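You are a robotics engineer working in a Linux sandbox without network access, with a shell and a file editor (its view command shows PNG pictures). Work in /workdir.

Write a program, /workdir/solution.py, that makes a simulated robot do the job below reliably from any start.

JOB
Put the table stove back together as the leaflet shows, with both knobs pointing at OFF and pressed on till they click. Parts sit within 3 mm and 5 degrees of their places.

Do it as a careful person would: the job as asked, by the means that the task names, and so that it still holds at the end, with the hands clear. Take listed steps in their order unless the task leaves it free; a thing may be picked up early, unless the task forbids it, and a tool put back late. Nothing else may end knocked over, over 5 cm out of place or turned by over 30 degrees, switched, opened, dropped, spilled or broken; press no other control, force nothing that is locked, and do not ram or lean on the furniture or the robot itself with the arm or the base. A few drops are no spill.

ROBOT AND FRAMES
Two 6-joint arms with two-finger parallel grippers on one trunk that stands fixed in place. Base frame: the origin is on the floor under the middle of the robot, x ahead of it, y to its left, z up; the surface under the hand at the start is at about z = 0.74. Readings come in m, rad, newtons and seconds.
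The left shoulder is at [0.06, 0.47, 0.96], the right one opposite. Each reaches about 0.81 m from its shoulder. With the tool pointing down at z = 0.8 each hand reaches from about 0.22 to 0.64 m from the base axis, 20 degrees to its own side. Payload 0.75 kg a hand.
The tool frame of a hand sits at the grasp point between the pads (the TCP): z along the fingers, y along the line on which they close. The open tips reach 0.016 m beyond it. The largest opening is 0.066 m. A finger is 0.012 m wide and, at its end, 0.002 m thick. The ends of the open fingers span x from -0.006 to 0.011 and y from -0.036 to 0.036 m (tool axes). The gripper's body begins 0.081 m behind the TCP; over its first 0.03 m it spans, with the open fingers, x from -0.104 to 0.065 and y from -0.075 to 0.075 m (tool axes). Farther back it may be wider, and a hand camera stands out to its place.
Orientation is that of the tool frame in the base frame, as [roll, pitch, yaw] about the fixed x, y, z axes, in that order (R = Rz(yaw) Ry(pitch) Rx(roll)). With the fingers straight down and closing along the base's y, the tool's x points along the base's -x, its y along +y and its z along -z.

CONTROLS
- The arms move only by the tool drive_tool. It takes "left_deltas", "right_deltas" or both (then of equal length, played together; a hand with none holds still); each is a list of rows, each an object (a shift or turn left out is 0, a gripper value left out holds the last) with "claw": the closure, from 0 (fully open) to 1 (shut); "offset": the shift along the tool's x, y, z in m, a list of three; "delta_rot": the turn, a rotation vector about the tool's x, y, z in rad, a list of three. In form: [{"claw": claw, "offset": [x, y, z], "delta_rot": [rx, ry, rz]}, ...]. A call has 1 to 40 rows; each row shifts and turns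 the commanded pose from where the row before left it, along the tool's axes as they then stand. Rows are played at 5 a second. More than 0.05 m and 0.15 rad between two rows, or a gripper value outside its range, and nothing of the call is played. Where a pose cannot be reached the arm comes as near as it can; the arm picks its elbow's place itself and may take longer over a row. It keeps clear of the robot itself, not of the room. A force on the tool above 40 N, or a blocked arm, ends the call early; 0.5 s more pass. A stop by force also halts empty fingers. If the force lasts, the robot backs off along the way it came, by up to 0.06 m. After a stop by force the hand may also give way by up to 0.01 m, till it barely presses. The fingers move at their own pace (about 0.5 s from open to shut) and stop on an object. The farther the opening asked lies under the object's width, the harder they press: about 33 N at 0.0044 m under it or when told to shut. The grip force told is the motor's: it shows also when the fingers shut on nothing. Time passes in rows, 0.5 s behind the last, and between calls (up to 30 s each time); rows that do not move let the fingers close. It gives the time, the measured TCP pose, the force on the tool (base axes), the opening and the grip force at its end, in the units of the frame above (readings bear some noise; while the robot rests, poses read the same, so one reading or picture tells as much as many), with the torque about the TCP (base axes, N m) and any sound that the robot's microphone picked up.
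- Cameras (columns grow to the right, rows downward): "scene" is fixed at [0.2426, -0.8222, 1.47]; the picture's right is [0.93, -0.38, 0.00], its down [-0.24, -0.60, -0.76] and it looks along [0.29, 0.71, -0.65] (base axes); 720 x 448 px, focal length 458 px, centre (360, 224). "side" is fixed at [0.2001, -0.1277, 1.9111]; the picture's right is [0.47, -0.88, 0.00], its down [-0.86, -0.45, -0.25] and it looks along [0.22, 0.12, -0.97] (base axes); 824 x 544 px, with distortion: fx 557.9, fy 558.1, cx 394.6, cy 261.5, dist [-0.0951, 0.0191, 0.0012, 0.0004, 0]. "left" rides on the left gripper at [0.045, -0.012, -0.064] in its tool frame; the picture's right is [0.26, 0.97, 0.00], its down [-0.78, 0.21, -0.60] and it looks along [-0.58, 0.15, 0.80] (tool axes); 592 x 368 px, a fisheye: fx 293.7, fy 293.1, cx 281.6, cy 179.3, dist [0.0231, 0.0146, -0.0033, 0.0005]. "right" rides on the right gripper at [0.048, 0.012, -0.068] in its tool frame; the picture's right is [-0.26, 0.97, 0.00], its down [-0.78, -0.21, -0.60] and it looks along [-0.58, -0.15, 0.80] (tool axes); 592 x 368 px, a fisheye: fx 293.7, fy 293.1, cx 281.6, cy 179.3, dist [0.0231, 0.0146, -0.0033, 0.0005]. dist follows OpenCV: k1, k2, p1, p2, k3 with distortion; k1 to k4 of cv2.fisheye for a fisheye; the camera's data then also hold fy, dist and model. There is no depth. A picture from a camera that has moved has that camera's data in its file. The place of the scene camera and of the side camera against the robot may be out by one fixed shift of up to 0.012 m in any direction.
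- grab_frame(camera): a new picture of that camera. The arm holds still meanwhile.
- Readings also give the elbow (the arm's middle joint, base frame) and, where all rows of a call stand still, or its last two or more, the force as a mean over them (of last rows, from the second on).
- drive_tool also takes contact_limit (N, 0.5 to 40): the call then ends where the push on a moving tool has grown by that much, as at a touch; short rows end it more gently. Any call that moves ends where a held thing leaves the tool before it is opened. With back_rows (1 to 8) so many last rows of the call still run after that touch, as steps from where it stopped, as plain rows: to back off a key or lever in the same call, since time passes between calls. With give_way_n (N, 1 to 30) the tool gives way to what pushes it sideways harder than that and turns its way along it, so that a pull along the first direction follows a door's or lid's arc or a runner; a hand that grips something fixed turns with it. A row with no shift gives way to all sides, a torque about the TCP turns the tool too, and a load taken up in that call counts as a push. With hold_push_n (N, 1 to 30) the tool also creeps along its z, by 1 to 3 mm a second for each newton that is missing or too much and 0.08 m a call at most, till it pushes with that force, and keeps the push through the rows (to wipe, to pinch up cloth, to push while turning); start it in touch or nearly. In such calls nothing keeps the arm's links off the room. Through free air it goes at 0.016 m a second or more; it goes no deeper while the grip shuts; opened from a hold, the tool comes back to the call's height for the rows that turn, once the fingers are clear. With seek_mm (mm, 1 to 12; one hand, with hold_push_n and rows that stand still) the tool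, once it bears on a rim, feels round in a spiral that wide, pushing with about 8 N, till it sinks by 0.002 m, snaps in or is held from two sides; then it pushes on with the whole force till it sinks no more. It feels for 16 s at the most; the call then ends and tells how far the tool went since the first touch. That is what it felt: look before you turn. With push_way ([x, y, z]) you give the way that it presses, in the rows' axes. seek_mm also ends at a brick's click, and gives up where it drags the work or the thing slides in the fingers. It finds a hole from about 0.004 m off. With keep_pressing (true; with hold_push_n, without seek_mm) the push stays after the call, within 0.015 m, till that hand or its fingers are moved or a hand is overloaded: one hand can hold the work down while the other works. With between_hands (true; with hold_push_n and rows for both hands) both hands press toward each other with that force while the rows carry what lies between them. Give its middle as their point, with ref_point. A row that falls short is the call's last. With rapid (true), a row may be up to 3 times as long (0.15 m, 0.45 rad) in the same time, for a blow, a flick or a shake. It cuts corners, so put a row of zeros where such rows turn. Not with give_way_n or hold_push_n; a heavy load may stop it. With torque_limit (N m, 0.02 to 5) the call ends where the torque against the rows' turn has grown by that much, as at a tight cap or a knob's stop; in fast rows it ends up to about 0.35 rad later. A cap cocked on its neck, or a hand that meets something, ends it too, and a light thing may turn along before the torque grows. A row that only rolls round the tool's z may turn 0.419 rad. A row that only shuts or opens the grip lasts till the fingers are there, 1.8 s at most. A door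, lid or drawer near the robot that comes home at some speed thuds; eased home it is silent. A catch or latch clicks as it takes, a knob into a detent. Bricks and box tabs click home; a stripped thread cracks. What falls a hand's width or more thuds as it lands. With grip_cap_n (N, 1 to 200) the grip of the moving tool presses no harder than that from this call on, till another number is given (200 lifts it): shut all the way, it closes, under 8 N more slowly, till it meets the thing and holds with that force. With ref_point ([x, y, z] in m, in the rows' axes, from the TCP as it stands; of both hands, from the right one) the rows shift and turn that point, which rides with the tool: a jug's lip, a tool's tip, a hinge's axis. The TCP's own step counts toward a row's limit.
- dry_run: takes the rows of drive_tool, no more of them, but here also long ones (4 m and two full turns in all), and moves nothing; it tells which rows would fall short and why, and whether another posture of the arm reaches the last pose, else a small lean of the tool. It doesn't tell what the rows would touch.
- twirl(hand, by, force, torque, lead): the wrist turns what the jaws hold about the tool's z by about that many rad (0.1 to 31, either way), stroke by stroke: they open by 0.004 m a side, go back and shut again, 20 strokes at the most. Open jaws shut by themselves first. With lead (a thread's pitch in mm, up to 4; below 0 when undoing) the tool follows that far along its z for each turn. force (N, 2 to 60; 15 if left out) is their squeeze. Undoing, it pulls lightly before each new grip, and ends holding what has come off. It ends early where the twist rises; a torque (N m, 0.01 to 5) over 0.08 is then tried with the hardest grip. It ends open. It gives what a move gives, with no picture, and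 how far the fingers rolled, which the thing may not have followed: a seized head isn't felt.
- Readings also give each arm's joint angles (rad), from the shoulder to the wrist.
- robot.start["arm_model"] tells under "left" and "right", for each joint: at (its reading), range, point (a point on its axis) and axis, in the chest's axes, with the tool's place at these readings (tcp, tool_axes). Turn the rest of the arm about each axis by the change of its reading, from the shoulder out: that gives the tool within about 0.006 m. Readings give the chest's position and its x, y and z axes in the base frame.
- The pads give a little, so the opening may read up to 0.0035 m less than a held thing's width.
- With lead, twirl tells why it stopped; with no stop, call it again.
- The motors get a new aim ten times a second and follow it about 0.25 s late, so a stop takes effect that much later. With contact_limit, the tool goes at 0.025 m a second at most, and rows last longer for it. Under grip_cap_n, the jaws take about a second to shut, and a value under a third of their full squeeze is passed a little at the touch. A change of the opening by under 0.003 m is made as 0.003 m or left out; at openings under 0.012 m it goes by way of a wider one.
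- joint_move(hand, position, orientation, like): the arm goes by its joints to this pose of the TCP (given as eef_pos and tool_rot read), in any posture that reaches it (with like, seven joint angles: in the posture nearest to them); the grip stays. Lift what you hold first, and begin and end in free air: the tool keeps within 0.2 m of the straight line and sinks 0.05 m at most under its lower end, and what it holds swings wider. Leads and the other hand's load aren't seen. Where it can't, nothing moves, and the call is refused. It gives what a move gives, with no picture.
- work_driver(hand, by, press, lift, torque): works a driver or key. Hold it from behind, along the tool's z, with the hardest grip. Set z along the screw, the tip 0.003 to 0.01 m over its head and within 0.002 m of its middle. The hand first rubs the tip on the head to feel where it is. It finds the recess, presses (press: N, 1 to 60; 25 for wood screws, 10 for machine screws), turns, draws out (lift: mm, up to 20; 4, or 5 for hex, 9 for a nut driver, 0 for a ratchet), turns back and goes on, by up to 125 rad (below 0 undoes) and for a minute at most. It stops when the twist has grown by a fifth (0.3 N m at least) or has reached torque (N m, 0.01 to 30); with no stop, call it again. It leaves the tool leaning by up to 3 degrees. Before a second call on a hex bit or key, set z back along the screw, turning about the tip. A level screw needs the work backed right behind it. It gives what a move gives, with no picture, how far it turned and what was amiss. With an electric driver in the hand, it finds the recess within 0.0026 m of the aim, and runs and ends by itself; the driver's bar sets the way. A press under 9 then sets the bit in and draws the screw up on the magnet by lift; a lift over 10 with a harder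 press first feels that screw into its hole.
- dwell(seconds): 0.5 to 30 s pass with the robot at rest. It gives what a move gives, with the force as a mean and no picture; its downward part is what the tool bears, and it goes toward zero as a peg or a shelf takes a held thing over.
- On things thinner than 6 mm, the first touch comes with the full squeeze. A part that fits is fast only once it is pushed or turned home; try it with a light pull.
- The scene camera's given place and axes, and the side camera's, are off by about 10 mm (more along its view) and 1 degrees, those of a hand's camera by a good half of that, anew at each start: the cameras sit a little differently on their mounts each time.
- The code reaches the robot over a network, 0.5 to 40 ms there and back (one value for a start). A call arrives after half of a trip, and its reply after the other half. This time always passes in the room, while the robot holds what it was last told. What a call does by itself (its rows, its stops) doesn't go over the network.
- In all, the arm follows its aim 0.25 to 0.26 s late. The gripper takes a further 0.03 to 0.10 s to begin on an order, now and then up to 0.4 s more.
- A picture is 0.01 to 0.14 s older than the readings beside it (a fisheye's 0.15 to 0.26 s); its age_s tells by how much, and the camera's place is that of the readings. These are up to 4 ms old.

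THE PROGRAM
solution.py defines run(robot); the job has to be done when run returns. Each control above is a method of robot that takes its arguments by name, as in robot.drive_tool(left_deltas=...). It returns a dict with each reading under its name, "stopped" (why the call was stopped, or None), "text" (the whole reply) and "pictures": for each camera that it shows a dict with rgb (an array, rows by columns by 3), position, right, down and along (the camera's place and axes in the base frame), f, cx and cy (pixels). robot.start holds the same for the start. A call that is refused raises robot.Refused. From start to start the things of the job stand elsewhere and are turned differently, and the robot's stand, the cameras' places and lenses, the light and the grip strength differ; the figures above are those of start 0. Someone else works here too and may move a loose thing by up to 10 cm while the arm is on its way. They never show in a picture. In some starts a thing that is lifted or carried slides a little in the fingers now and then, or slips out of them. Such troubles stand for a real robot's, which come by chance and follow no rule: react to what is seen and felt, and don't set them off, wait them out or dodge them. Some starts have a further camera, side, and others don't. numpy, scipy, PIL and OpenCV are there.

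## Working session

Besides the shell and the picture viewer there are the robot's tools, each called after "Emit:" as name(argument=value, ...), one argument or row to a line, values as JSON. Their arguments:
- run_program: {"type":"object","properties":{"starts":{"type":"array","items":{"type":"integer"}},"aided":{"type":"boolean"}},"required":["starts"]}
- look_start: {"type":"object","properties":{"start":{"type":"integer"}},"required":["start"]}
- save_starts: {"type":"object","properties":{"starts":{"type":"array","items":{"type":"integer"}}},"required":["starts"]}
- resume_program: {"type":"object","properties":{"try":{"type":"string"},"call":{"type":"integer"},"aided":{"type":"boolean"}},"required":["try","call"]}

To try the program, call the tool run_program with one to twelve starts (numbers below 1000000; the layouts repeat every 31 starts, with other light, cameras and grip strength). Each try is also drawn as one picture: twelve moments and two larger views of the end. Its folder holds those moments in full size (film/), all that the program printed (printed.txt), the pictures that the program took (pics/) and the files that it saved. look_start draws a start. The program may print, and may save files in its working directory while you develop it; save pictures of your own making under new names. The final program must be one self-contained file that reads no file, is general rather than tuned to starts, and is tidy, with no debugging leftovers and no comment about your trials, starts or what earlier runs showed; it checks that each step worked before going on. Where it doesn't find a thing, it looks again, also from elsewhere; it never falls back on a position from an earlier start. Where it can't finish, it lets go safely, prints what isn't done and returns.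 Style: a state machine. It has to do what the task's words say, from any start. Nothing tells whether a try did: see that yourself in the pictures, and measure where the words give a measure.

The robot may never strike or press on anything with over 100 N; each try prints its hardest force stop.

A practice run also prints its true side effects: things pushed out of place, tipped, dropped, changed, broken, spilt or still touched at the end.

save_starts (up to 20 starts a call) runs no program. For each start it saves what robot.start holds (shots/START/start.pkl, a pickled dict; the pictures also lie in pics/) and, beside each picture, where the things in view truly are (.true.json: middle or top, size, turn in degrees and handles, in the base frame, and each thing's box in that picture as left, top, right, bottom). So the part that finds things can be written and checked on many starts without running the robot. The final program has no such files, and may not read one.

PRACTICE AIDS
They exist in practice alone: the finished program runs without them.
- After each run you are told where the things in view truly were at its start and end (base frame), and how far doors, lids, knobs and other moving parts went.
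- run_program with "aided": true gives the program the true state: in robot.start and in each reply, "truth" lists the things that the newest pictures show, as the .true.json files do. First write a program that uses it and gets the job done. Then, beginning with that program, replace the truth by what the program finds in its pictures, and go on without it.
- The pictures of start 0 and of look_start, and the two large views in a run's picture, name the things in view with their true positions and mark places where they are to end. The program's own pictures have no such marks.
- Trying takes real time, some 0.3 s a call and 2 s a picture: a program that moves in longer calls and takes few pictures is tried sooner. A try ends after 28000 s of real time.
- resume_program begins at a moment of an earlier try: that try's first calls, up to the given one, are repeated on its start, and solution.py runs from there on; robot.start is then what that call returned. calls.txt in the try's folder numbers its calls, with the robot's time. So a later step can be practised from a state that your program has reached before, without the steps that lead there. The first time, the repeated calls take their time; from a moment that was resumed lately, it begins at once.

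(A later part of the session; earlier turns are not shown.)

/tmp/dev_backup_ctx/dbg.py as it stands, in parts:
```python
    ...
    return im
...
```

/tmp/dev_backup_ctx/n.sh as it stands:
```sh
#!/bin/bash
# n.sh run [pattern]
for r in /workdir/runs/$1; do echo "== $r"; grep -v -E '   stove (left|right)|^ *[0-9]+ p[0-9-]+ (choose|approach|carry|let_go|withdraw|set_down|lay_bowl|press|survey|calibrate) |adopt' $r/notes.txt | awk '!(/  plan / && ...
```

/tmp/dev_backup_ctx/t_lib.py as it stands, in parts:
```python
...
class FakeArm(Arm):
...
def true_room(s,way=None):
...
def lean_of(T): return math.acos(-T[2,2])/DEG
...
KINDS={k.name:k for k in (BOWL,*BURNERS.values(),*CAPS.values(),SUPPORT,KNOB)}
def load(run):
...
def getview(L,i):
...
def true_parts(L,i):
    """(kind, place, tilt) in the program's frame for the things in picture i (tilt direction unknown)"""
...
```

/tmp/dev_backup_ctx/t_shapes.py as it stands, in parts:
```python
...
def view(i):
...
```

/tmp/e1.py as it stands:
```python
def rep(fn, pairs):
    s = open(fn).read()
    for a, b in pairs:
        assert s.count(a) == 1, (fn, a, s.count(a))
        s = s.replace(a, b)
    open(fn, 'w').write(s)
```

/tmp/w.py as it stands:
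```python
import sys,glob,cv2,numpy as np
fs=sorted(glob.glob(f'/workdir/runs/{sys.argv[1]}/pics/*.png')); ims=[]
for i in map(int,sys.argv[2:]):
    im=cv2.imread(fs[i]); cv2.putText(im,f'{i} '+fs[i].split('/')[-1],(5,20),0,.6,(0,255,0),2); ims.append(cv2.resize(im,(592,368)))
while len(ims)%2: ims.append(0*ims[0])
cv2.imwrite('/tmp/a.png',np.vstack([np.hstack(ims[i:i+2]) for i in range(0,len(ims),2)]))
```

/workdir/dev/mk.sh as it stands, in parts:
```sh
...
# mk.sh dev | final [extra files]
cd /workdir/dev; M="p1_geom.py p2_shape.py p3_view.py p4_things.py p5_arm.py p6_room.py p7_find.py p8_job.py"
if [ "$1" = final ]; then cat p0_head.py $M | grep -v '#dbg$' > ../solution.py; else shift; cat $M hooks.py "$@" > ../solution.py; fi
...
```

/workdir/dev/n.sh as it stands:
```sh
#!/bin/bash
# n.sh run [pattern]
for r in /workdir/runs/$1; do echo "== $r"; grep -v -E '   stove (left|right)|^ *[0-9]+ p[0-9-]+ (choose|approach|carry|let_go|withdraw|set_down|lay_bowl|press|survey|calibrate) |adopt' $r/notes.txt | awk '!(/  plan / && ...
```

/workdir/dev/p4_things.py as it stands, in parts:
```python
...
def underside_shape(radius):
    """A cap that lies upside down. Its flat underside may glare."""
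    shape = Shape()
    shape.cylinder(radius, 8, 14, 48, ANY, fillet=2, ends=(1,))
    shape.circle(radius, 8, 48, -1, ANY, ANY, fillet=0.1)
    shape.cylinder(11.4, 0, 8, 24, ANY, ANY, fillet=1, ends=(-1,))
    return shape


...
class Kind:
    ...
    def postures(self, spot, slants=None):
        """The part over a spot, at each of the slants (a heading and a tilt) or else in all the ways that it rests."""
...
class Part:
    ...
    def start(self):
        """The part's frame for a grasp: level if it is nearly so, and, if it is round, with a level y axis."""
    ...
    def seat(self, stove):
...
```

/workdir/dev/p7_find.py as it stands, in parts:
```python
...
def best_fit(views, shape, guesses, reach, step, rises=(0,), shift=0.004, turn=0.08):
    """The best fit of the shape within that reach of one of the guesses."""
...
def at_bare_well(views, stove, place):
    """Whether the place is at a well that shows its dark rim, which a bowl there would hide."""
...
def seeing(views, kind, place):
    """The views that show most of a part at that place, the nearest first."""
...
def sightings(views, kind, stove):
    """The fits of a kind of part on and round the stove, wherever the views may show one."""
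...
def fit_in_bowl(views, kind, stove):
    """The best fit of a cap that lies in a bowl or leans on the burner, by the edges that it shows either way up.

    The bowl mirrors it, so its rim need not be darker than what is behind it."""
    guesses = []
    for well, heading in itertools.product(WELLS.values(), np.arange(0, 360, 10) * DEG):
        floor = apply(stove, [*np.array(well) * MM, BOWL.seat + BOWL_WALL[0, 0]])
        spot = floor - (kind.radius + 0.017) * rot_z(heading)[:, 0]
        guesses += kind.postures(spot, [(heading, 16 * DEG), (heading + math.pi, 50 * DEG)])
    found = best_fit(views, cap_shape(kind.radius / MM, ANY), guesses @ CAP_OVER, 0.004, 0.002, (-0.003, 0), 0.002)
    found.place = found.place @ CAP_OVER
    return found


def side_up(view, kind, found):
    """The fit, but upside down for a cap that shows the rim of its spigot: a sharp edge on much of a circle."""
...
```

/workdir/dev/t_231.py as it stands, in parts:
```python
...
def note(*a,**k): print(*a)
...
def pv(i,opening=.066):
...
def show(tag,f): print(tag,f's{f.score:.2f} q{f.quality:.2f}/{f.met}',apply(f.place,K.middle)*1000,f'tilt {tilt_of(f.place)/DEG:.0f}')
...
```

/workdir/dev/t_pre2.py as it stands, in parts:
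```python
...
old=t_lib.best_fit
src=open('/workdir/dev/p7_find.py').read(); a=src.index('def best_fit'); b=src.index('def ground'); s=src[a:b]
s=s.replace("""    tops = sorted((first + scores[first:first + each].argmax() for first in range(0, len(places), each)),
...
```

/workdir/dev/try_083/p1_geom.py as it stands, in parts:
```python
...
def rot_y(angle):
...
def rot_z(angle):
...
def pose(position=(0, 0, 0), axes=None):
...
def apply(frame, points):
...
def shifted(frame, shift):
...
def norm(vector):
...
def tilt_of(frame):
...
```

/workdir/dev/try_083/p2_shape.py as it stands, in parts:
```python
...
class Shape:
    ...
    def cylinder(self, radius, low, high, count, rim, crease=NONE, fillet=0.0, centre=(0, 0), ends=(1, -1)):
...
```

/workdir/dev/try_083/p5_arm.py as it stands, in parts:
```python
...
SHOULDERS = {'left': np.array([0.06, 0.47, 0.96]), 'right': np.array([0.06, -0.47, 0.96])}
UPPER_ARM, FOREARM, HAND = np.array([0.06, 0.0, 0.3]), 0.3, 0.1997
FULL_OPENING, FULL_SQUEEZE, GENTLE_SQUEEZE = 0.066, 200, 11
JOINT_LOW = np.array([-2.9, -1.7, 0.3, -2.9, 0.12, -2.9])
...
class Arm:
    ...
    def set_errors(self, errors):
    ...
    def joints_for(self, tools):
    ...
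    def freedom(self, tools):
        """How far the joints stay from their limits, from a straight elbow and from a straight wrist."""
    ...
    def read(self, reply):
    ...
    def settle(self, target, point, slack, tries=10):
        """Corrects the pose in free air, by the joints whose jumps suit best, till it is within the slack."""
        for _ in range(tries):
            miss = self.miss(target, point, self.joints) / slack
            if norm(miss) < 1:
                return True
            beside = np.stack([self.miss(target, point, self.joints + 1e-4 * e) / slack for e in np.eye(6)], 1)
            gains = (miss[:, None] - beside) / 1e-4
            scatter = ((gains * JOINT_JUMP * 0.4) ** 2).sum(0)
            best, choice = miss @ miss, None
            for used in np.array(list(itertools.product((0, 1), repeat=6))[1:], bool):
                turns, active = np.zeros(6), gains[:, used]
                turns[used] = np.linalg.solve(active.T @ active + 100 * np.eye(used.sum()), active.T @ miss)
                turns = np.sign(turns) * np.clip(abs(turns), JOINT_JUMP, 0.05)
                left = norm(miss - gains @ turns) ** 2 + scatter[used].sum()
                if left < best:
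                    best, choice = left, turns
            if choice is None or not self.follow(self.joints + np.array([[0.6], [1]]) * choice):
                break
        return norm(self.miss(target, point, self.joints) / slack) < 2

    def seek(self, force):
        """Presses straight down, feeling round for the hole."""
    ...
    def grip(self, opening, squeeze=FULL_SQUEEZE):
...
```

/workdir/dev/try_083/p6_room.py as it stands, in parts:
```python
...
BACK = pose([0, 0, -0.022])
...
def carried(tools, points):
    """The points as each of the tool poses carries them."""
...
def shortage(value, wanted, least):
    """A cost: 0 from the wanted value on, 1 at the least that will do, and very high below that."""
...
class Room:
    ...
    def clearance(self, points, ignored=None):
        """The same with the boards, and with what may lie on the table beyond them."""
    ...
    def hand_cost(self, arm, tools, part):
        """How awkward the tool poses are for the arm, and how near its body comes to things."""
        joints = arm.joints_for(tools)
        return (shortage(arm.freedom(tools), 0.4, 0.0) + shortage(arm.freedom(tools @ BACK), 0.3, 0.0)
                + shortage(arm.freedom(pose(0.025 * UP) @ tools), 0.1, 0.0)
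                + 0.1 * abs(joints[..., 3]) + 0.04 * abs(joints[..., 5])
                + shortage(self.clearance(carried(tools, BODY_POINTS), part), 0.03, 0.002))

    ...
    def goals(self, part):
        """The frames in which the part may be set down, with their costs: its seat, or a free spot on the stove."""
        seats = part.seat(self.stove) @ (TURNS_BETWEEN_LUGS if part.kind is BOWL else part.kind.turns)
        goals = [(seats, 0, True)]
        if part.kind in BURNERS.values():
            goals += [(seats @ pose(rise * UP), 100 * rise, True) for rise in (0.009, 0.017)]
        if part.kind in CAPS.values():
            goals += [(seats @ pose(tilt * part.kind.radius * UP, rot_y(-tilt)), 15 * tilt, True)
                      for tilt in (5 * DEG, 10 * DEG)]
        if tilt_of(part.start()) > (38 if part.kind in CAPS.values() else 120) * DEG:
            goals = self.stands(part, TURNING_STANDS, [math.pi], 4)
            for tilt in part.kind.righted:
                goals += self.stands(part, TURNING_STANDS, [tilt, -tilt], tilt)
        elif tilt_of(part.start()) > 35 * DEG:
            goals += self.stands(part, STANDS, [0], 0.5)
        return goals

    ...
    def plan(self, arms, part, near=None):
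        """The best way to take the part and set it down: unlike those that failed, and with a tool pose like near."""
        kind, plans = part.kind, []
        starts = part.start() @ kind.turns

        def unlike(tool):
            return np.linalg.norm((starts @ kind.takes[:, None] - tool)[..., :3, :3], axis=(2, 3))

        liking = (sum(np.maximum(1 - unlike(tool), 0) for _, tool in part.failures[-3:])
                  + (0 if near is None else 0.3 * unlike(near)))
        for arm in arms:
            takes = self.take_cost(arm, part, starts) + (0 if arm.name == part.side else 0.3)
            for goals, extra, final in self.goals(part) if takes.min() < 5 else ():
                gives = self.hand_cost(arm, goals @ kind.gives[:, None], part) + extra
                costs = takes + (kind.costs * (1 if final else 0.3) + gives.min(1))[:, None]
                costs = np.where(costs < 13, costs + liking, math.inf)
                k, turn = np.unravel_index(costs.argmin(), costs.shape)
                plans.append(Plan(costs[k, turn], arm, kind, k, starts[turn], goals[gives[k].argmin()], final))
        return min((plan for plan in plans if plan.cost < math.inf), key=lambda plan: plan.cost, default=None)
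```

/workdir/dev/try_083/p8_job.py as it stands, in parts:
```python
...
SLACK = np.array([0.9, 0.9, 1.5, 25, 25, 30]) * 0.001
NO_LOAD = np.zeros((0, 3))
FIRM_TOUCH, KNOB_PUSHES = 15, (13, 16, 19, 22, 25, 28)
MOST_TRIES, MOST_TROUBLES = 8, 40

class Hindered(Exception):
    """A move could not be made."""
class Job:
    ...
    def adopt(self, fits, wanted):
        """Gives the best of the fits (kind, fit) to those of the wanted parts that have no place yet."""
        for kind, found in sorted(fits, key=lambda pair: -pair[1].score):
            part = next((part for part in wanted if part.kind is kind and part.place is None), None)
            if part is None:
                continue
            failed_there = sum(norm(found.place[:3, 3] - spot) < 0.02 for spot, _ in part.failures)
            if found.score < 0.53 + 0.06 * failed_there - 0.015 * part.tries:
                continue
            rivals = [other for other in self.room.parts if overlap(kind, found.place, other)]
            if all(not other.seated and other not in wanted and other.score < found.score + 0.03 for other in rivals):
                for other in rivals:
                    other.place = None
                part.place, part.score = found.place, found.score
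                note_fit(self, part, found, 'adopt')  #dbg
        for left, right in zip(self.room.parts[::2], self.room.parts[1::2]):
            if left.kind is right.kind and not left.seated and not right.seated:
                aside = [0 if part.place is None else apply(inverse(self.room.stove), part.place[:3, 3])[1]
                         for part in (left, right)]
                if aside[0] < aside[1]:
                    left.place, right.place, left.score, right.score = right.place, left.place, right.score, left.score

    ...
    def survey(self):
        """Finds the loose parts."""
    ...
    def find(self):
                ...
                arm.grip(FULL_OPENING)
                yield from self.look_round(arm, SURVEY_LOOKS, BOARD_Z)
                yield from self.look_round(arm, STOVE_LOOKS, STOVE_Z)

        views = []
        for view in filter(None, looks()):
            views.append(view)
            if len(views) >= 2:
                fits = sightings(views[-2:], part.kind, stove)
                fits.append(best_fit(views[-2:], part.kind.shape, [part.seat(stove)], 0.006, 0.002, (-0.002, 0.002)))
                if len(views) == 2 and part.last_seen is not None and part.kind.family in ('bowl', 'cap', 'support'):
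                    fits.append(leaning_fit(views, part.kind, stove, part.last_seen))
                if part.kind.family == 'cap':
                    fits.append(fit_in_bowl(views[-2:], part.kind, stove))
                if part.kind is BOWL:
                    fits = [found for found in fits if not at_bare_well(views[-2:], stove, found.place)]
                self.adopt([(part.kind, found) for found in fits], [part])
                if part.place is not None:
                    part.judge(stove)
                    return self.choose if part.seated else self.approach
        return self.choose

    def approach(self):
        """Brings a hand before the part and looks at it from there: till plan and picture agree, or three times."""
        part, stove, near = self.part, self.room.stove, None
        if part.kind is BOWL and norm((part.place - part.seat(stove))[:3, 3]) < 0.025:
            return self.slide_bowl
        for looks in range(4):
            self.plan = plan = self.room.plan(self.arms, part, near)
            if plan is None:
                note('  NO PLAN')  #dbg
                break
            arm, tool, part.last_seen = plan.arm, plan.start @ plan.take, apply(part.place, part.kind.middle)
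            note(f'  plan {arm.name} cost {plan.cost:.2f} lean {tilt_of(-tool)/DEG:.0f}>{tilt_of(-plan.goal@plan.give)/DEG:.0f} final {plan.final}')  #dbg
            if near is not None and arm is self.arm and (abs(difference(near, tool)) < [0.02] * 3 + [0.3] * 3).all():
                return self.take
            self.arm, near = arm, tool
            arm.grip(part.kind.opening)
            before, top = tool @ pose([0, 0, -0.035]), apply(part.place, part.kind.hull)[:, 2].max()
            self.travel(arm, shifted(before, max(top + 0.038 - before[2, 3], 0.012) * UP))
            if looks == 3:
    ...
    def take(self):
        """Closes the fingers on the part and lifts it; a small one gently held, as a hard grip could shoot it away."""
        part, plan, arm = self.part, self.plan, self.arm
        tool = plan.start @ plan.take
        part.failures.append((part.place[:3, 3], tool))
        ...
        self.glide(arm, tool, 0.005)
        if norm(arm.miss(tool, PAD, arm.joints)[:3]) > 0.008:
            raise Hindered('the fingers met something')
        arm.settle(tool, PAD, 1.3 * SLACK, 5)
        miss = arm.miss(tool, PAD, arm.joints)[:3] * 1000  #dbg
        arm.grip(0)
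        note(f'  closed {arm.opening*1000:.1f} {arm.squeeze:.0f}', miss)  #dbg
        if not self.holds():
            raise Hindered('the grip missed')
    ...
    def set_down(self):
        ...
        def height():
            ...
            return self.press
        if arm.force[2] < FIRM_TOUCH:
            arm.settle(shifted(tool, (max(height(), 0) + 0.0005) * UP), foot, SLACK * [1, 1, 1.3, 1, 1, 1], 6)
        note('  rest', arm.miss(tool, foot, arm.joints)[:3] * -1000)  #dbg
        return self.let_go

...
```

```bash
cd /workdir/dev; export OMP_NUM_THREADS=1; cat > /tmp/e2.py <<'E'
exec(open('/tmp/e1.py').read())
rep('p4_things.py', [("""    shape.cylinder(11.4, 0, 8, 24, ANY, ANY, fillet=1, ends=(-1,))
""", """    shape.cylinder(11.4, 0, 8, 24, ANY, ANY, fillet=1, ends=(-1,))
    shape.most_tilt = 0.04
""")])
E
python /tmp/e2.py; python t_up3.py; cat t_sur.py | head -30; cat t_plan.py | head -30
```

```text
035_start105 131   l 180 g33 | s0.70 q0.92/44 4.5 -0.6 t-32 | s0.64 q0.74/70 4.7 -0.1 t-32
035_start105 143   l 170 g4 | s0.68 q0.90/43 0.9 1.7 t6 | s0.68 q0.82/59 0.3 1.2 t9
036_start56 138    l 180 g1 | s0.75 q0.96/50 3.5 2.1 t-0 | s0.69 q0.80/77 3.6 1.2 t-3
040_start22 63     l 180 g171 | s0.26 q0.42/22 2.5 -0.2 t-12 | s0.74 q0.85/87 0.7 1.5 t-0
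044_start17 69     l 180 g179 | s0.54 q0.69/36 0.8 0.8 t-1 | s0.55 q0.63/64 3.3 0.7 t-5
046_start13 59     s 162 g165 | s0.64 q0.83/43 1.1 -5.5 t-144 | s0.64 q0.83/43 1.1 -5.5 t-144
046_start5 58      l 180 g180 | s0.78 q1.00/52 20.6 2.0 t-0 | s0.72 q0.82/83 20.6 2.2 t-0
046_start5 64      l 180 g179 | s0.78 q1.00/52 20.9 1.8 t-1 | s0.69 q0.79/80 20.8 1.9 t-0
046_start5 73      l 172 g171 | s0.67 q0.87/45 15.7 1.7 t-1 | s0.62 q0.72/73 15.6 1.8 t-0
048_start146 14    l 155 g162 | s0.57 q0.73/38 1.4 1.7 t-0 | s0.47 q0.54/55 1.6 2.3 t4
048_start146 17    l 155 g162 | s0.52 q0.67/35 5.6 5.9 t4 | s0.52 q0.60/61 2.7 3.3 t4
074_start35 71     l 167 g161 | s0.49 q0.63/33 1.7 1.2 t-0 | s0.45 q0.52/51 1.4 0.3 t10
074_start35 75     l 167 g173 | s0.73 q0.96/46 1.0 2.2 t6 | s0.77 q0.93/67 0.8 1.5 t4
074_start35 76     l 167 g167 | s0.22 q0.46/24 9.9 2.0 t-2 | s0.36 q0.41/42 8.0 -0.3 t-2
074_start35 80     l 167 g173 | s0.76 q1.00/48 1.2 1.8 t6 | s0.75 q0.90/65 1.1 1.1 t3
074_start35 82     l 167 g174 | s0.71 q0.94/45 1.1 2.2 t7 | s0.66 q0.79/57 1.0 1.4 t6
082_start1 97      s 180 g180 | s0.78 q1.00/52 4.5 0.9 t-0 | s0.58 q0.66/67 5.9 0.9 t-5
082_start1 98      s 180 g179 | s0.73 q0.94/49 4.8 0.7 t-1 | s0.64 q0.74/72 4.9 1.0 t-0
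082_start7 70      l 180 g178 | s0.55 q0.71/37 4.3 4.0 t-5 | s0.56 q0.64/64 3.2 3.6 t-3
231 61             l 180 g0 | s0.58 q0.76/37 4.6 17.7 t-13 | s0.47 q0.55/53 5.3 19.0 t-12
231 66             l 180 g0 | s0.33 q0.42/22 1.5 6.9 t-5 | s0.64 q0.73/72 1.9 -0.4 t-4
231 67             l 180 g180 | s0.12 q0.33/17 7.7 7.6 t-11 | s0.64 q0.74/75 0.8 0.2 t-0
231 72             l 180 g0 | s0.39 q0.54/22 5.0 6.6 t-1 | s0.68 q0.79/71 5.6 7.0 t-1
231 52             l 180 g0 | s0.60 q0.77/40 2.3 0.7 t-1 | s0.65 q0.74/75 2.1 -0.4 t-3
231 53             l 180 g0 | s0.53 q0.72/29 2.5 4.0 t-2 | s0.74 q0.89/67 0.9 1.7 t-1
231 69             l 180 g0 | s0.43 q0.56/29 3.3 4.2 t-2 | s0.71 q0.82/84 0.9 1.3 t-0
[0.71 0.92 1.15 1.69 0.65 0.68 0.79 1.05 1.52 2.13]
[0.78 1.   4.63 3.99 5.96 0.74 0.86 4.66 2.4  5.02]
[0.49 0.63 0.54 0.87 0.2  0.58 0.66 0.51 0.46 0.24]
exec(open('/workdir/dev/t_lib.py').read())
from multiprocessing import Pool
def one(run):
    cv2.setNumThreads(1); t0=time.time()
    L=pickle.load(open(run+'/log.pkl','rb')); n=[int(l.split()[1][1:]) for l in L['lines'] if ' survey ' in l or ' choose ' in l][:2]
    idx=range(n[0]+1,n[1]+1); views=[getview(L,i) for i in idx]; tp={}
    for i in idx:
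        for k,c,t in true_parts(L,i): tp[(k.name,round(c[1],2))]=(k,c,t)
    o=run[5:]; 
    for kind in [k for k in KINDS.values() if os.environ.get("K","") in k.name]:
        fs=sorted(sightings(views,kind,L['stove'],L['stove'][:3,3],.6),key=lambda f:-f.score); o+=f' |{kind.name[0]}{kind.name.split()[-1][:2]}'
        good=set()
        for k,c,t in tp.values():
            if k is kind:
                g=[f for f in fs if norm(apply(f.place,kind.middle)-c)<.009]; good|=set(g)
                o+=f' {g[0].score:.2f}({norm(apply(g[0].place,kind.middle)-c)*1000:.0f},{tilt_of(g[0].place)/DEG-t["tilt"]:.0f})' if g else ' MISS'
        bad=[f for f in fs if f not in good]
        if bad and bad[0].score>.42: o+=f' x{bad[0].score:.2f}'
    return o+f' {time.time()-t0:.0f}s'
runs=[r for a in sys.argv[1:] for r in sorted(glob.glob(f'runs/{a}*'))]
with Pool(2) as p:
    for o in p.imap(one,runs): print(o,flush=True)
exec(open('/workdir/dev/t_lib.py').read())
rng=np.random.default_rng(1)
for s in map(int,sys.argv[1:]):
    arms=[FakeArm(n,rng.normal(size=17)*ERROR_SIZES*.8) for n in ('left','right')]
    r=true_room(s); o=f'{s:2d}'; t0=time.time()
    for p in r.parts:
        pl=r.plan(arms,p)
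        if pl and not pl.final:
            o+=f' [{pl.cost:.1f} {lean_of(pl.start@pl.take):.0f}>{lean_of(pl.goal@pl.give):.0f}]'; p.place=pl.goal; pl=r.plan(arms,p)
        o+=f' {pl.arm.name[0]}{pl.cost:.1f}/{lean_of(pl.goal@pl.give):.0f}' if pl else ' NONE'
        if pl and pl.goal[2,3]>p.seat(r.stove)[2,3]+.001: o+=f'+{(pl.goal[2,3]-p.seat(r.stove)[2,3])*1000:.0f}'
        p.place=p.seat(r.stove)
    print(o,f'{time.time()-t0:.1f}s')
```

```bash
cd /workdir/dev; export OMP_NUM_THREADS=1; sed -i '/shape.most_tilt = 0.04/d' p4_things.py; cat > t_up4.py <<'E'
from t_lib import *
import t_lib
S=[]
t_lib.note=lambda a,**k:S.append(float(a.split()[-1]))
t_lib.MOST=0
res={0:[],1:[]}
for d in sorted(glob.glob('runs/082*')+glob.glob('runs/074*')+glob.glob('runs/054*')+glob.glob('runs/044*')):
    L=load(d[5:])
    for k in L['keeps']:
        if k['tag']=='adopt' and 'cap' in k['kind']:
            K=KINDS[k['kind']]; i=k['pic']
            idx=range(i-9,i+1) if i<26 else range(i-1,i+1)
            vs=seeing([getview(L,j) for j in idx],K,k['place'])
            for v in vs[:2]:
                tp=[(c,t) for kk,c,t in true_parts(L,v.index) if kk is K and norm(apply(k['place'],K.middle)-c)<.015]
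                if not tp or tilt_of(k['place'])>90*DEG: continue
                S.clear(); f=side_up(v,K,Fit(k['place'])); up=int(tp[0][1]['tilt']>90); res[up].append(S[0])
                if (S[0]>2)!=up: print(d,v.index,tp[0][1]['tilt'],S[0],f'{f.score:.2f}',f'{norm(v.camera[:3,3]-k["place"][:3,3]):.2f}')
for u in res: print(u,len(res[u]),np.percentile(res[u],[0,10,50,90,99,100]))
E
python t_up4.py
```

```text
runs/044_start26 59 167 1.13 0.00 0.33
runs/074_start47 73 126 0.91 0.00 0.25
0 215 [0.  0.1 0.3 0.5 0.7 0.8]
1 33 [0.9 2.5 3.9 6.7 7.1 7.2]
```

```bash
cd /workdir/dev; export OMP_NUM_THREADS=1; cat > /tmp/e2.py <<'E'
exec(open('/tmp/e1.py').read())
rep('p7_find.py', [('''    The bowl mirrors it, so its rim need not be darker than what is behind it."""
    guesses = []
''', '''    The bowl mirrors it, so its rim need not be darker than what is behind it. Only near bowls can be seen into."""
    guesses = []
'''),
('''        spot = floor - (kind.radius + 0.017) * rot_z(heading)[:, 0]
        guesses += kind.postures(spot, [(heading, 16 * DEG), (heading + math.pi, 50 * DEG)])
''', '''        if any(norm((view.camera[:3, 3] - floor)[:2]) < 0.24 for view in views):
            spot = floor - (kind.radius + 0.017) * rot_z(heading)[:, 0]
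            guesses += kind.postures(spot, [(heading, 16 * DEG), (heading + math.pi, 50 * DEG)])
    if not guesses:
        return Fit(stove)
''')])
rep('p8_job.py', [('''                fits = sightings(views[-2:], part.kind, stove)
                fits.append(best_fit(views[-2:], part.kind.shape, [part.seat(stove)], 0.006, 0.002, (-0.002, 0.002)))
''', '''                pair = views[-2:]
                fits = [side_up(one, part.kind, found) for found in sightings(pair, part.kind, stove) for one in pair]
                fits.append(best_fit(pair, part.kind.shape, [part.seat(stove)], 0.006, 0.002, (-0.002, 0.002)))
'''),
('fits.append(fit_in_bowl(views[-2:], part.kind, stove))','fits.append(fit_in_bowl(pair, part.kind, stove))'),
('at_bare_well(views[-2:], stove','at_bare_well(pair, stove'),
('''                note('  NO PLAN')  #dbg
''','''                note('  NO PLAN')  #dbg
                part.failures.append((part.place[:3, 3], np.eye(4)))
'''),
('MOST_TRIES, MOST_TROUBLES = 8, 40','MOST_TRIES, MOST_TROUBLES = 12, 40'),
('0.015 * part.tries','0.015 * min(part.tries, 8)')])
E
python /tmp/e2.py; cat > t_231c.py <<'E'
from t_231 import *
import t_lib; t_lib.note=lambda *a,**k:None
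for pair in ((52,53),(54,55),(56,57),(59,60),(64,65),(68,69),(71,72)):
    vs=[pv(i) for i in pair]; print(pair,[[round(norm((v.camera[:3,3]-apply(stove,[x*MM,y*MM,0]))[:2]),2) for x,y in WELLS.values()] for v in vs])
    for f in sightings(vs,K,stove):
        for v in vs: show('  sight',side_up(v,K,f))
    show('  bowl',fit_in_bowl(vs,K,stove))
E
python t_231c.py
```

```text
(52, 53) [[0.45, 0.37], [0.44, 0.27]]
  sight s0.70 q0.81/81 [ 294.2 -101.7  746.9] tilt 176
  sight s0.77 q0.92/69 [ 294.7 -102.2  746.5] tilt 180
  bowl s0.00 q0.00/0 [559.4   3.  815. ] tilt 0
(54, 55) [[0.45, 0.37], [0.44, 0.27]]
  sight s0.70 q0.81/81 [ 294.4 -102.1  745.7] tilt 174
  sight s0.74 q0.88/67 [ 295.8 -103.8  748.9] tilt 179
  bowl s0.00 q0.00/0 [559.4   3.  815. ] tilt 0
(56, 57) [[0.44, 0.37], [0.44, 0.27]]
  sight s0.67 q0.77/77 [ 293.9 -102.   746.9] tilt 174
  sight s0.74 q0.89/66 [ 295.6 -103.6  748.8] tilt 179
  sight s0.49 q0.58/51 [553.6  41.7 817.9] tilt 29
  sight s0.49 q0.58/51 [553.6  41.7 817.9] tilt 29
  bowl s0.00 q0.00/0 [559.4   3.  815. ] tilt 0
(59, 60) [[0.1, 0.31], [0.2, 0.25]]
  sight s0.34 q0.40/59 [586.5 132.9 828.2] tilt 17
  sight s0.34 q0.40/59 [586.5 132.9 828.2] tilt 17
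  bowl s0.37 q0.49/51 [599.1  84.8 812.2] tilt 41
(64, 65) [[0.42, 0.35], [0.43, 0.34]]
  sight s0.75 q0.88/78 [ 294.  -102.2  747.1] tilt 174
  sight s0.71 q0.83/73 [ 293.8 -102.2  746.7] tilt 171
  bowl s0.00 q0.00/0 [559.4   3.  815. ] tilt 0
(68, 69) [[0.54, 0.46], [0.48, 0.32]]
  sight s0.66 q0.75/78 [ 294.6 -102.3  747.4] tilt 178
  sight s0.71 q0.82/84 [ 295.2 -103.1  747.7] tilt 180
  sight s0.44 q0.53/40 [ 499.1 -113.9  821.1] tilt 6
  sight s0.44 q0.53/40 [ 499.1 -113.9  821.1] tilt 6
  sight s0.46 q0.62/26 [532.  120.2 811.4] tilt 8
  sight s0.46 q0.62/26 [532.  120.2 811.4] tilt 8
  bowl s0.00 q0.00/0 [559.4   3.  815. ] tilt 0
(71, 72) [[0.33, 0.2], [0.43, 0.2]]
  bowl s0.48 q0.55/60 [597.7 -72.1 813.5] tilt 45
```

```bash
cd /workdir/dev; export OMP_NUM_THREADS=1; cat > t_mar.py <<'E'
exec(open('/workdir/dev/t_lib.py').read())
rng=np.random.default_rng(1)
for s in map(int,sys.argv[1:]):
    arms=[FakeArm(n,rng.normal(size=17)*ERROR_SIZES*.8) for n in ('left','right')]
    r=true_room(s); o=f'{s:2d}'; t0=time.time()
    for p in r.parts:
        pl=r.plan(arms,p)
        if pl and not pl.final:
            o+=f' [{pl.cost:.1f} {lean_of(pl.start@pl.take):.0f}>{lean_of(pl.goal@pl.give):.0f}]'; p.place=pl.goal; pl=r.plan(arms,p)
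        if not pl: o+=' NONE'
        else:
            a=pl.arm; g=pl.goal@pl.give; t=pl.start@pl.take; fr=[a.freedom(t),a.freedom(g),a.freedom(pose(.025*UP)@g)]
            if min(fr)<.12:
                o+=f'\n     {p} {a.name[0]}{pl.cost:.1f} {lean_of(t):.0f}>{lean_of(g):.0f} +{(pl.goal[2,3]-p.seat(r.stove)[2,3])*1000:.0f} tilt {tilt_of(pl.goal)/DEG:.0f} free {fr[0]:.3f} {fr[1]:.3f} {fr[2]:.3f} body {r.clearance(carried(t,BODY_POINTS),p)*1000:.0f} {r.clearance(carried(g,BODY_POINTS),p)*1000:.0f}'
        p.place=p.seat(r.stove)
    print(o,flush=True)
E
python t_mar.py 10 10 10 $(seq 0 9) $(seq 11 30)
```

```text
10
     left small burner l5.1 60>60 +9 tilt 0 free 0.355 0.016 0.062 body 15 3
     left small cap l5.2 55>60 +2 tilt 5 free 0.354 0.035 0.079 body 9 8
     left pan support l3.8 45>40 +0 tilt 0 free 0.033 0.094 0.111 body 6 51
10
     left small burner l5.0 60>60 +9 tilt 0 free 0.353 0.021 0.066 body 15 3
     left small cap l5.1 55>60 +2 tilt 5 free 0.355 0.037 0.081 body 9 8
     left pan support l3.4 45>40 +0 tilt 0 free 0.064 0.097 0.115 body 6 51
10
     left small burner l4.9 60>60 +9 tilt 0 free 0.358 0.025 0.069 body 15 3
     left small cap l5.0 55>60 +2 tilt 5 free 0.354 0.042 0.085 body 9 8
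     left pan support l3.4 45>40 +0 tilt 0 free 0.056 0.107 0.125 body 6 51
 0
 1 [2.2 37>60]
 2 [1.0 29>50]
     left pan support l1.2 39>35 +0 tilt 0 free 0.116 0.419 0.454 body 47 59
 3
 4
 5 [1.0 14>55]
 6 [1.4 27>60]
 7
 8
 9
11 [1.1 9>70]
12
13
14
15 [1.1 10>70]
16
17
18
     left knob l1.4 35>35 +0 tilt 0 free 0.253 0.112 0.130 body 54 74
19
20
21
22
23
24
25
26 [1.0 17>55]
27
28
29 [1.7 21>70]
30
```

```bash
cd /workdir/dev; export OMP_NUM_THREADS=1; cat > /tmp/e2.py <<'E'
exec(open('/tmp/e1.py').read())
rep('p6_room.py', [('''        joints = arm.joints_for(tools)
        return (shortage(arm.freedom(tools), 0.4, 0.0) + shortage(arm.freedom(tools @ BACK), 0.3, 0.0)
                + shortage(arm.freedom(pose(0.025 * UP) @ tools), 0.1, 0.0)
''','''        joints, freedom = arm.joints_for(tools), arm.freedom(tools)
        return (shortage(freedom, 0.4, 0.0) + 3 * shortage(freedom, 0.1, 0.0)
                + shortage(arm.freedom(tools @ BACK), 0.3, 0.0)
                + shortage(arm.freedom(pose(0.025 * UP) @ tools), 0.1, 0.0)
''')])
E
python /tmp/e2.py; python t_mar.py 10 10 10 10 2 18
cat > /tmp/e2.py <<'E'
exec(open('/tmp/e1.py').read())
rep('p6_room.py', [('''            goals += [(seats @ pose(rise * UP), 100 * rise, True) for rise in (0.009, 0.017)]
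''','''            goals += [(seats @ pose(rise * UP, rot_y(-tilt)), 100 * rise + 4 * tilt, True)
                      for rise in (0.009, 0.015) for tilt in (0, 5 * DEG)]
''')])
E
python /tmp/e2.py; python t_mar.py 10 10 10 10 2 18
```

```text
10
     left small burner l6.5 60>60 +17 tilt 0 free 0.355 0.034 0.077 body 15 11
     left small cap l6.4 55>60 +2 tilt 5 free 0.354 0.037 0.081 body 9 8
     left pan support l5.2 45>40 +0 tilt 0 free 0.033 0.094 0.111 body 6 51
10
     left small burner l6.3 60>60 +17 tilt 0 free 0.353 0.036 0.078 body 15 11
     left small cap l6.2 55>60 +2 tilt 5 free 0.355 0.039 0.082 body 9 8
     left pan support l3.8 45>40 +0 tilt 0 free 0.064 0.097 0.115 body 6 51
10
     left small burner l5.9 60>60 +17 tilt 0 free 0.358 0.044 0.086 body 15 11
     left small cap l5.9 55>60 +2 tilt 5 free 0.354 0.047 0.090 body 9 8
     left pan support l4.0 45>40 +0 tilt 0 free 0.056 0.107 0.125 body 6 51
10
     left small burner l3.9 55>55 +9 tilt 0 free 0.393 0.059 0.097 body 23 10
     left small cap l3.3 55>55 +0 tilt 0 free 0.379 0.063 0.101 body 9 13
     left pan support l4.0 45>40 +0 tilt 0 free 0.050 0.182 0.207 body 6 51
 2 [1.0 29>50]
     left pan support l1.5 44>40 +0 tilt 0 free 0.101 0.347 0.400 body 40 51
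18
10
     left small burner l5.7 55>60 +15 tilt 5 free 0.392 0.053 0.096 body 23 9
     left small cap l6.4 55>60 +2 tilt 5 free 0.354 0.037 0.081 body 9 8
     left pan support l5.2 45>40 +0 tilt 0 free 0.033 0.094 0.111 body 6 51
10
     left small burner l5.6 55>60 +15 tilt 5 free 0.391 0.054 0.097 body 23 9
     left small cap l6.2 55>60 +2 tilt 5 free 0.355 0.039 0.082 body 9 8
     left pan support l3.8 45>40 +0 tilt 0 free 0.064 0.097 0.115 body 6 51
10
     left small burner l5.4 55>60 +15 tilt 5 free 0.396 0.062 0.104 body 23 9
     left small cap l5.9 55>60 +2 tilt 5 free 0.354 0.047 0.090 body 9 8
     left pan support l4.0 45>40 +0 tilt 0 free 0.056 0.107 0.125 body 6 51
10
     left small burner l3.6 50>55 +9 tilt 5 free 0.358 0.081 0.120 body 30 10
     left small cap l3.3 55>55 +0 tilt 0 free 0.379 0.063 0.101 body 9 13
     left pan support l4.0 45>40 +0 tilt 0 free 0.050 0.182 0.207 body 6 51
 2 [1.0 29>50]
     left pan support l1.5 44>40 +0 tilt 0 free 0.101 0.347 0.400 body 40 51
18
```

```bash
cd /workdir/dev; export OMP_NUM_THREADS=1; cat > /tmp/e2.py <<'E'
exec(open('/tmp/e1.py').read())
rep('p6_room.py', [('takes.min() < 5','takes.min() < 7'),('costs < 13,','costs < 15,')])
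E
python /tmp/e2.py; cat > mk16.py <<'E'
import pickle,sys
run,idx,seen=sys.argv[1],int(sys.argv[2]),sys.argv[3]
L=pickle.load(open(f'/workdir/runs/{run}/log.pkl','rb'))
open('x16.py','w').write(f'''
# test: resume with stored calibration, the first parts seated
ARMS = { {n:[x.tolist() for x in v] for n,v in L['arms'].items()} }
STOVE = {L['pics'][24]['stove'].tolist()}
class Proxy:
    def __init__(s, robot):
        s.r = robot; st = dict(robot.dwell(seconds=0.5))
        st['pictures'] = {{n: robot.grab_frame(camera=n)['pictures'][n] for n in SHOULDERS}}; s.start = st
    def __getattr__(s, k): return getattr(s.r, k)
def calibrate_(self):
    for a in self.arms:
        e, m, t = map(np.array, ARMS[a.name]); a.set_errors(e); a.mount, a.told_mount = m, t; a.read(self.robot.dwell(seconds=0.5)); a.grip(FULL_OPENING)
    self.room.stove, self.room.stove_known = np.array(STOVE), True
    for p in self.room.parts[:{idx}]: p.place, p.seated, p.centred = p.seat(self.room.stove), True, True
    self.survey()
    p = self.room.parts[{idx}]; p.place, p.last_seen = None, np.array([{seen}])
    return self.choose
Job.calibrate = calibrate_
_choose, _run = Job.choose, run
def choose(self):
    p = self.room.parts[{idx}]
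    if p.seated: note('RESULT', p.seated); return None
    return _choose(self)
Job.choose = choose
def run(robot): _run(Proxy(robot))
''')
E
python mk16.py 084_start231 5 "0.37,-0.11,0.82"; ./mk.sh dev x16.py
```

```text
(no output)
```

Emit:
resume_program(
  try="083_start231",
  call=362,
  aided=true,
)

```text
start 231: the program ran to its end; ended at 1015 s after 226 calls; force stops 2, the hardest at 40 N; side effects: none; picture: runs/086_start231/film.png
truly, at the start (base frame, m): table stove middle [0.56, 0.0, 0.782], turned -90.0 degrees; drip bowl middle [0.407, 0.466, 0.757], turned -77.0 degrees; pan support middle [0.687, 0.432, 0.765], turned -146.0 degrees; small burner middle [0.32, 0.227, 0.76], turned -83.0 degrees; small burner cap middle [0.333, 0.138, 0.755], turned -143.0 degrees; drip bowl middle [0.41, -0.365, 0.757], turned -90.0 degrees; pan support middle [0.598, -0.365, 0.767], turned -45.0 degrees; large burner middle [0.352, -0.246, 0.766], turned -161.0 degrees; large burner cap middle [0.365, -0.09, 0.755], turned -90.0 degrees; stove knob middle [0.365, 0.031, 0.762], turned -125.0 degrees; stove knob middle [0.365, -0.031, 0.762], turned -55.0 degrees; narrow white board middle [0.365, 0.0, 0.744], turned -90.0 degrees; long white board middle [0.536, 0.383, 0.744], turned -88.0 degrees; long grey board middle [0.51, -0.365, 0.744], turned -90.0 degrees
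truly, at the end (base frame, m): table stove middle [0.56, 0.0, 0.782], turned -90.0 degrees; drip bowl middle [0.585, 0.121, 0.8], turned 19.0 degrees; pan support middle [0.687, 0.432, 0.765], turned -146.0 degrees; small burner middle [0.586, 0.122, 0.805], turned 37.0 degrees; small burner cap middle [0.585, 0.122, 0.826], turned 178.0 degrees; drip bowl middle [0.585, -0.122, 0.8], turned -85.0 degrees; pan support middle [0.598, -0.365, 0.767], turned -45.0 degrees; large burner middle [0.586, -0.122, 0.805], turned -5.0 degrees; large burner cap middle [0.586, -0.122, 0.826], turned 49.0 degrees; stove knob middle [0.373, 0.043, 0.762], turned -120.0 degrees; stove knob middle [0.379, -0.017, 0.762], turned -52.0 degrees; narrow white board middle [0.381, 0.014, 0.744], turned -86.0 degrees; long grey board middle [0.51, -0.365, 0.744], turned -90.0 degrees; stove leaflet middle [0.839, -0.005, 0.873], turned -82.0 degrees; white cake box right front ear middle [0.411, 0.649, 0.741], turned to -0.0 degrees (shut 90.0, open 0.0); long white board middle [0.536, 0.383, 0.744], turned -88.0 degrees
truly, parts that move: white cake box right side turns from 90 (shut) to 0 (open) degrees: -0 at the start, -0 to -0 on the way, -0 at the end; white cake box right back ear turns from 90 (shut) to 0 (open) degrees: 0 at the start, 0 to 0 on the way, 0 at the end; white cake box right front ear turns from 90 (shut) to 0 (open) degrees: -0 at the start, -0 to -0 on the way, -0 at the end; white cake box inner wall turns from 90 (shut) to 0 (open) degrees: -0 at the start, -0 to -0 on the way, -0 at the end
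right large cap: the grip missed
right large cap: the grip missed
tries [0, 0, 0, 0, 0, 4, 0, 0, 0, 0] cpu 141
```

```bash
cd /workdir/dev; ./n.sh '086_*' | cut -c1-170
```

```text
== /workdir/runs/086_start231
p-1 calibrate_ None
p9 find right large cap
p11 spigot 5.89
p11 spigot 0.00
p11 plan right cost 0.35 lean 20>20 final True
p12 spigot 16.91
p12 pre right large cap s0.72 q0.83/83 at [-264.6 -104. -60.5] tilt 180 moved [1.8 0.8 4.1]
p12 plan right cost 2.34 lean 40>68 final False
p13 pre right large cap s0.62 q0.71/72 at [-264.5 -103.9 -61.] tilt 180 moved [0.1 0.1 -0.5]
p13 plan right cost 2.16 lean 40>68 final False
p13 take right large cap
p13 !! right stopped in row 3 (right hand): the force on the tool passed its limit at 40 N (the readings are from after the stop); the commanded pose is now the measured 
p13 closed 22.9 25 [-4.2 -2.7 -6.]
p13 TROUBLE the grip missed
p13 recover right large cap
p13 find right large cap
p15 spigot 3.93
p15 spigot 6.25
p15 plan right cost 2.26 lean 30>78 final False
p16 pre right large cap s0.73 q0.87/68 at [-260.6 -99.9 -59.8] tilt 178 moved [-0.5 1.9 0.1]
p16 plan right cost 2.19 lean 30>78 final False
p16 take right large cap
p16 !! right stopped in row 1 (right hand): the force on the tool passed its limit at 40 N (the readings are from after the stop); the commanded pose is now the measured 
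p16 closed 29.9 0 [-2.1 -4.3 -5.8]
p16 TROUBLE the grip missed
p16 recover right large cap
p16 find right large cap
p18 spigot 3.83
p18 spigot 5.91
p18 spigot 0.05
p18 spigot 0.00
p18 plan right cost 2.30 lean 40>68 final False
p19 pre right large cap s0.62 q0.72/73 at [-240.8 -95.4 -60.7] tilt 179 moved [-0.6 1.9 -1.1]
p19 plan right cost 2.33 lean 40>68 final False
p19 take right large cap
p19 closed 56.8 24 [-0.6 0.2 0.4]
p20 load w 57.0 10N q0.81/34 [-0. -0.3 0.2 -2.6 3.1] TRUE [1.1 -0.2 1.] tilt 179 yaw 25 z -23
p21 load w 56.8 24N q0.79/33 [-0.8 -1. -0.6 0. -3.9] TRUE [1.1 -1.4 0.3] tilt 73 yaw 162 z 33
p21 stove q0.96/25 [0.5 0.6 1.]
p21 down [0. 0.1 -0.3] (-0.4,0.5,2.0)F2
p21 rest [-0.4 0.5 2.]
p22 spigot 1.17
p22 stove q0.91/32 [0.2 1.2 0.9]
p22 after q0.08/4 [-6.5 -5.2 -0.2] tilt 71.1 yaw 169.7 TRUE [-31. 4. -20.7] tilt 0 yaw 139 z 0
p22 find right large cap
p24 spigot 0.26
p24 spigot 0.09
p24 plan right cost 0.47 lean 20>20 final True
p25 spigot 0.31
p25 pre right large cap s0.66 q0.80/57 at [-104.2 -166.5 6.] tilt 1 moved [-0.5 -0.2 0.6]
p25 plan right cost 0.43 lean 20>20 final True
p25 take right large cap
p25 closed 56.5 25 [-1. -0.3 0.8]
p26 load w 57.0 11N q0.74/43 [0.6 -0.1 0.1 -3.1 -9.] TRUE [0.8 0.5 1.2] tilt 0 yaw 139 z 43
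p27 load w 56.5 24N q0.74/43 [-0.1 -0.1 0.1 1. -4.] TRUE [1.1 1.1 0.1] tilt 1 yaw 139 z 30
p27 stove q0.56/14 [-0.2 -0.5 0.3]
p27 check_stove right large cap
p30 stove now [-0.1 0.5 -0. -0. -0. 4.1]
p31 load w 56.5 24N q0.75/44 [-0.4 0.1 -0.4 0.3 -0.4] TRUE [1. 1.2 0.6] tilt 0 yaw 139 z 37
p31 stove q0.57/12 [-0.3 -0.5 0.2]
p31 down [1.3 -0. 0.8] (-0.3,-0.3,5.5)F-0 (0.4,0.6,5.9)F1 (-0.1,0.6,2.9)F-1 (0.7,0.9,0.0)F3
p31 rest [-0.1 0.5 -0.3]
p32 spigot 0.31
p32 stove q0.62/23 [-0.6 -0.4 0.2]
p32 after q0.69/49 [0.9 0.7 -1.7] tilt 2.6 yaw 40.0 TRUE [0.8 0.4 -0.] tilt 0 yaw 139 z 11
p32 RESULT True
```

```bash
cd /workdir/dev; python - <<'E'
import re,glob,numpy as np
R=[]
for f in sorted(glob.glob('/workdir/runs/0[4-8]*/notes.txt')):
    ls=open(f).read().split('\n'); part=None
    for k,l in enumerate(ls):
        m=re.search(r' take (.*)',l)
        if m: part=m.group(1); stop=False
        if '!!' in l and 'limit' in l: stop=True
        m=re.search(r'closed (\S+) (\S+) \[(.*)\]',l)
        if m: R.append((f.split('/')[3],part,[float(x) for x in m.group(3).split()],'missed' in ls[k+1],stop))
ok=np.array([r[2] for r in R if not r[3]]); print(len(R),np.percentile(ok[:,2],[0,.2,1,5,50,95,99,100]),np.percentile(np.linalg.norm(ok,axis=1),[50,95,99,100]))
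for r in R:
    if r[3] or r[2][2]<-3 or r[4]: print(r)
E
grep -h -B3 'met something' /workdir/runs/0[4-8]*/notes.txt | cut -c1-150 | head -70
```

```text
906 [-4.2    -2.8416 -1.7    -1.2     0.1     1.2     1.5     2.9   ] [0.98994949 1.58113883 3.06208654 6.24579859]
('040_start3', 'left knob', [-0.4, -0.0, 0.3], True, False)
('041_start14', 'right large cap', [-2.9, -3.6, -4.2], False, False)
('041_start17', 'right knob', [1.4, -2.7, -1.0], True, False)
('046_start13', 'left small cap', [-0.9, -0.1, -0.8], True, False)
('046_start13', 'left small cap', [0.2, 0.3, -0.3], True, False)
('046_start26', 'left small cap', [-0.1, 0.1, -0.5], True, False)
('070_start26', 'right knob', [-0.9, 0.6, 0.5], True, False)
('074_start41', 'left small burner', [1.0, 0.6, -0.5], True, False)
('086_start231', 'right large cap', [-4.2, -2.7, -6.0], True, True)
('086_start231', 'right large cap', [-2.1, -4.3, -5.8], True, True)
 1124 p94   pre right pan support s0.74 q0.82/109 at [  60.  -291.5   -4.3] tilt 26 moved [-0.6 -0.5  0.5]
 1124 p94   plan right cost 0.23 lean 16>10 final True
 1124 p94 take right pan support
 1131 p94   TROUBLE the fingers met something
--
 1313 p105   pre right pan support s0.71 q0.80/102 at [  80.5 -376.   -39.5] tilt 0 moved [-0.   0.3  0.8]
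 1313 p105   plan right cost 0.07 lean 0>0 final True
 1313 p105 take right pan support
 1320 p105   TROUBLE the fingers met something
--
  663 p56   pre left pan support s0.69 q0.81/71 at [124.9 433.5 -41.5] tilt 4 moved [-1.1  0.5  0.3]
  663 p56   plan left cost 0.28 lean 11>15 final True
  663 p56 take left pan support
  670 p56   TROUBLE the fingers met something
```

```bash
cd /workdir/dev; export OMP_NUM_THREADS=1; cat > /tmp/e2.py <<'E'
exec(open('/tmp/e1.py').read())
rep('p8_job.py', [('FIRM_TOUCH, KNOB_PUSHES = 15, (13, 16, 19, 22, 25, 28)','KNOB_PUSHES = 13, 16, 19, 22, 25, 28'),
('''        if norm(arm.miss(tool, PAD, arm.joints)[:3]) > 0.008:
            raise Hindered('the fingers met something')
        arm.settle(tool, PAD, 1.3 * SLACK, 5)
        miss = arm.miss(tool, PAD, arm.joints)[:3] * 1000  #dbg
        arm.grip(0)
        note(f'  closed {arm.opening*1000:.1f} {arm.squeeze:.0f}', miss)  #dbg
''','''        note('  arrived', arm.miss(tool, PAD, arm.joints)[:3] * 1000, arm.force)  #dbg
        if norm(arm.miss(tool, PAD, arm.joints)[:3]) < 0.008:
            arm.settle(tool, PAD, 1.3 * SLACK, 5)
        miss = arm.miss(tool, PAD, arm.joints)[:3]
        if norm(miss) > 0.008 or miss[2] < -0.0045:
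            raise Hindered('the fingers met something')
        arm.grip(0)
        note(f'  closed {arm.opening*1000:.1f} {arm.squeeze:.0f}', miss * 1000)  #dbg
'''),
('''        if arm.force[2] < FIRM_TOUCH:
            arm.settle(shifted(tool, (max(height(), 0) + 0.0005) * UP), foot, SLACK * [1, 1, 1.3, 1, 1, 1], 6)
''','''        arm.settle(shifted(tool, (max(height(), 0) + 0.0005) * UP), foot, SLACK * [1, 1, 1.3, 1, 1, 1], 6)
''')])
rep('p5_arm.py', [('FULL_OPENING, FULL_SQUEEZE, GENTLE_SQUEEZE = 0.066, 200, 11','FULL_OPENING, FULL_SQUEEZE, GENTLE_SQUEEZE, FIRM_TOUCH = 0.066, 200, 11, 15'),
('''        """Corrects the pose in free air, by the joints whose jumps suit best, till it is within the slack."""''',
'''        """Corrects the pose by the joints whose jumps suit best, till it is within the slack or bears on something."""'''),
('''            if norm(miss) < 1:
                return True
''','''            if norm(miss) < 1 or self.force[2] > FIRM_TOUCH:
                return
'''),
('''                break
        return norm(self.miss(target, point, self.joints) / slack) < 2
''','''                return
''')])
E
python /tmp/e2.py; grep -n 'settle(' p*.py | grep -v old | cut -c1-140; ls ../runs/083_start221/pics/*.png | xargs -n1 basename | cat -n | tail -22 | paste - - - -
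```

```text
p5_arm.py:141:    def settle(self, target, point, slack, tries=10):
p8_job.py:297:        arm.settle(tool @ BACK, PAD, 1.4 * SLACK, 4)
p8_job.py:301:            arm.settle(tool, PAD, 1.3 * SLACK, 5)
p8_job.py:347:        arm.settle(shifted(landing, 0.008 * UP), PAD, 2 * SLACK, 3)
p8_job.py:350:        arm.settle(ending, PAD, 2 * SLACK, 2)
p8_job.py:366:        arm.settle(over, foot, SLACK)
p8_job.py:389:        arm.settle(shifted(tool, (max(height(), 0) + 0.0005) * UP), foot, SLACK * [1, 1, 1.3, 1, 1, 1], 6)
p8_job.py:453:        arm.settle(shifted(start, 0.004 * UP), PAD, 2 * SLACK, 3)
p8_job.py:491:        arm.settle(shifted(tool, -0.009 * way), PAD, 2 * SLACK, 3)
    58	456_right.png	    59	463_left.png	    60	467_left.png	    61	471_left.png
    62	479_right.png	    63	496_right.png	    64	503_right.png	    65	515_right.png
    66	519_right.png	    67	527_left.png	    68	534_right.png	    69	543_right.png
    70	549_right.png	    71	565_right.png	    72	570_right.png	    73	581_right.png
    74	588_right.png	    75	605_right.png	    76	612_left.png	    77	616_left.png
    78	624_right.png	    79	628_right.png		
```

```bash
cd /workdir/dev; python /tmp/w.py 083_start221 57 58 59 60 61 62; python - <<'E'
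import json,glob
fs=sorted(glob.glob('/workdir/runs/083_start221/pics/*.json'))
for i in range(56,63): print(i,fs[i][-16:],json.load(open(fs[i]))['position'])
E
sed -n '410,440p' ../runs/083_start221/calls.txt | awk '{printf "%s %s %s | ", $1,$2,substr($4,1,5)}'
```

```text
56 s/447_right.json [0.5696, -0.3965, 0.9029]
57 s/456_right.json [0.5041, -0.2643, 0.9465]
58 cs/463_left.json [0.3241, -0.0391, 0.9202]
59 cs/467_left.json [0.5385, 0.2841, 0.9913]
60 cs/471_left.json [0.2023, 0.0007, 1.0525]
61 s/479_right.json [0.5021, -0.265, 0.9427]
62 s/496_right.json [0.4966, -0.2717, 0.9753]
410 626.7 drive | 411 627.4 drive | 412 628.4 dwell | 413 628.4 grab_ | 414 629.2 drive | 415 633.5 drive | 416 634.4 drive | 417 640.5 drive | 418 641.4 drive | 419 642.4 dwell | 420 642.4 grab_ | 421 649.1 drive | 422 650.0 drive | 423 651.0 dwell | 424 651.0 grab_ | 425 657.0 drive | 426 657.9 drive | 427 658.9 dwell | 428 659.0 grab_ | 429 667.2 drive | 430 668.1 drive | 431 672.2 drive | 432 673.1 drive | 433 673.8 drive | 434 674.8 dwell | 435 674.8 grab_ | 436 676.5 drive | 437 677.6 drive | 438 678.7 drive | 439 679.8 drive | 440 680.9 drive | 
```

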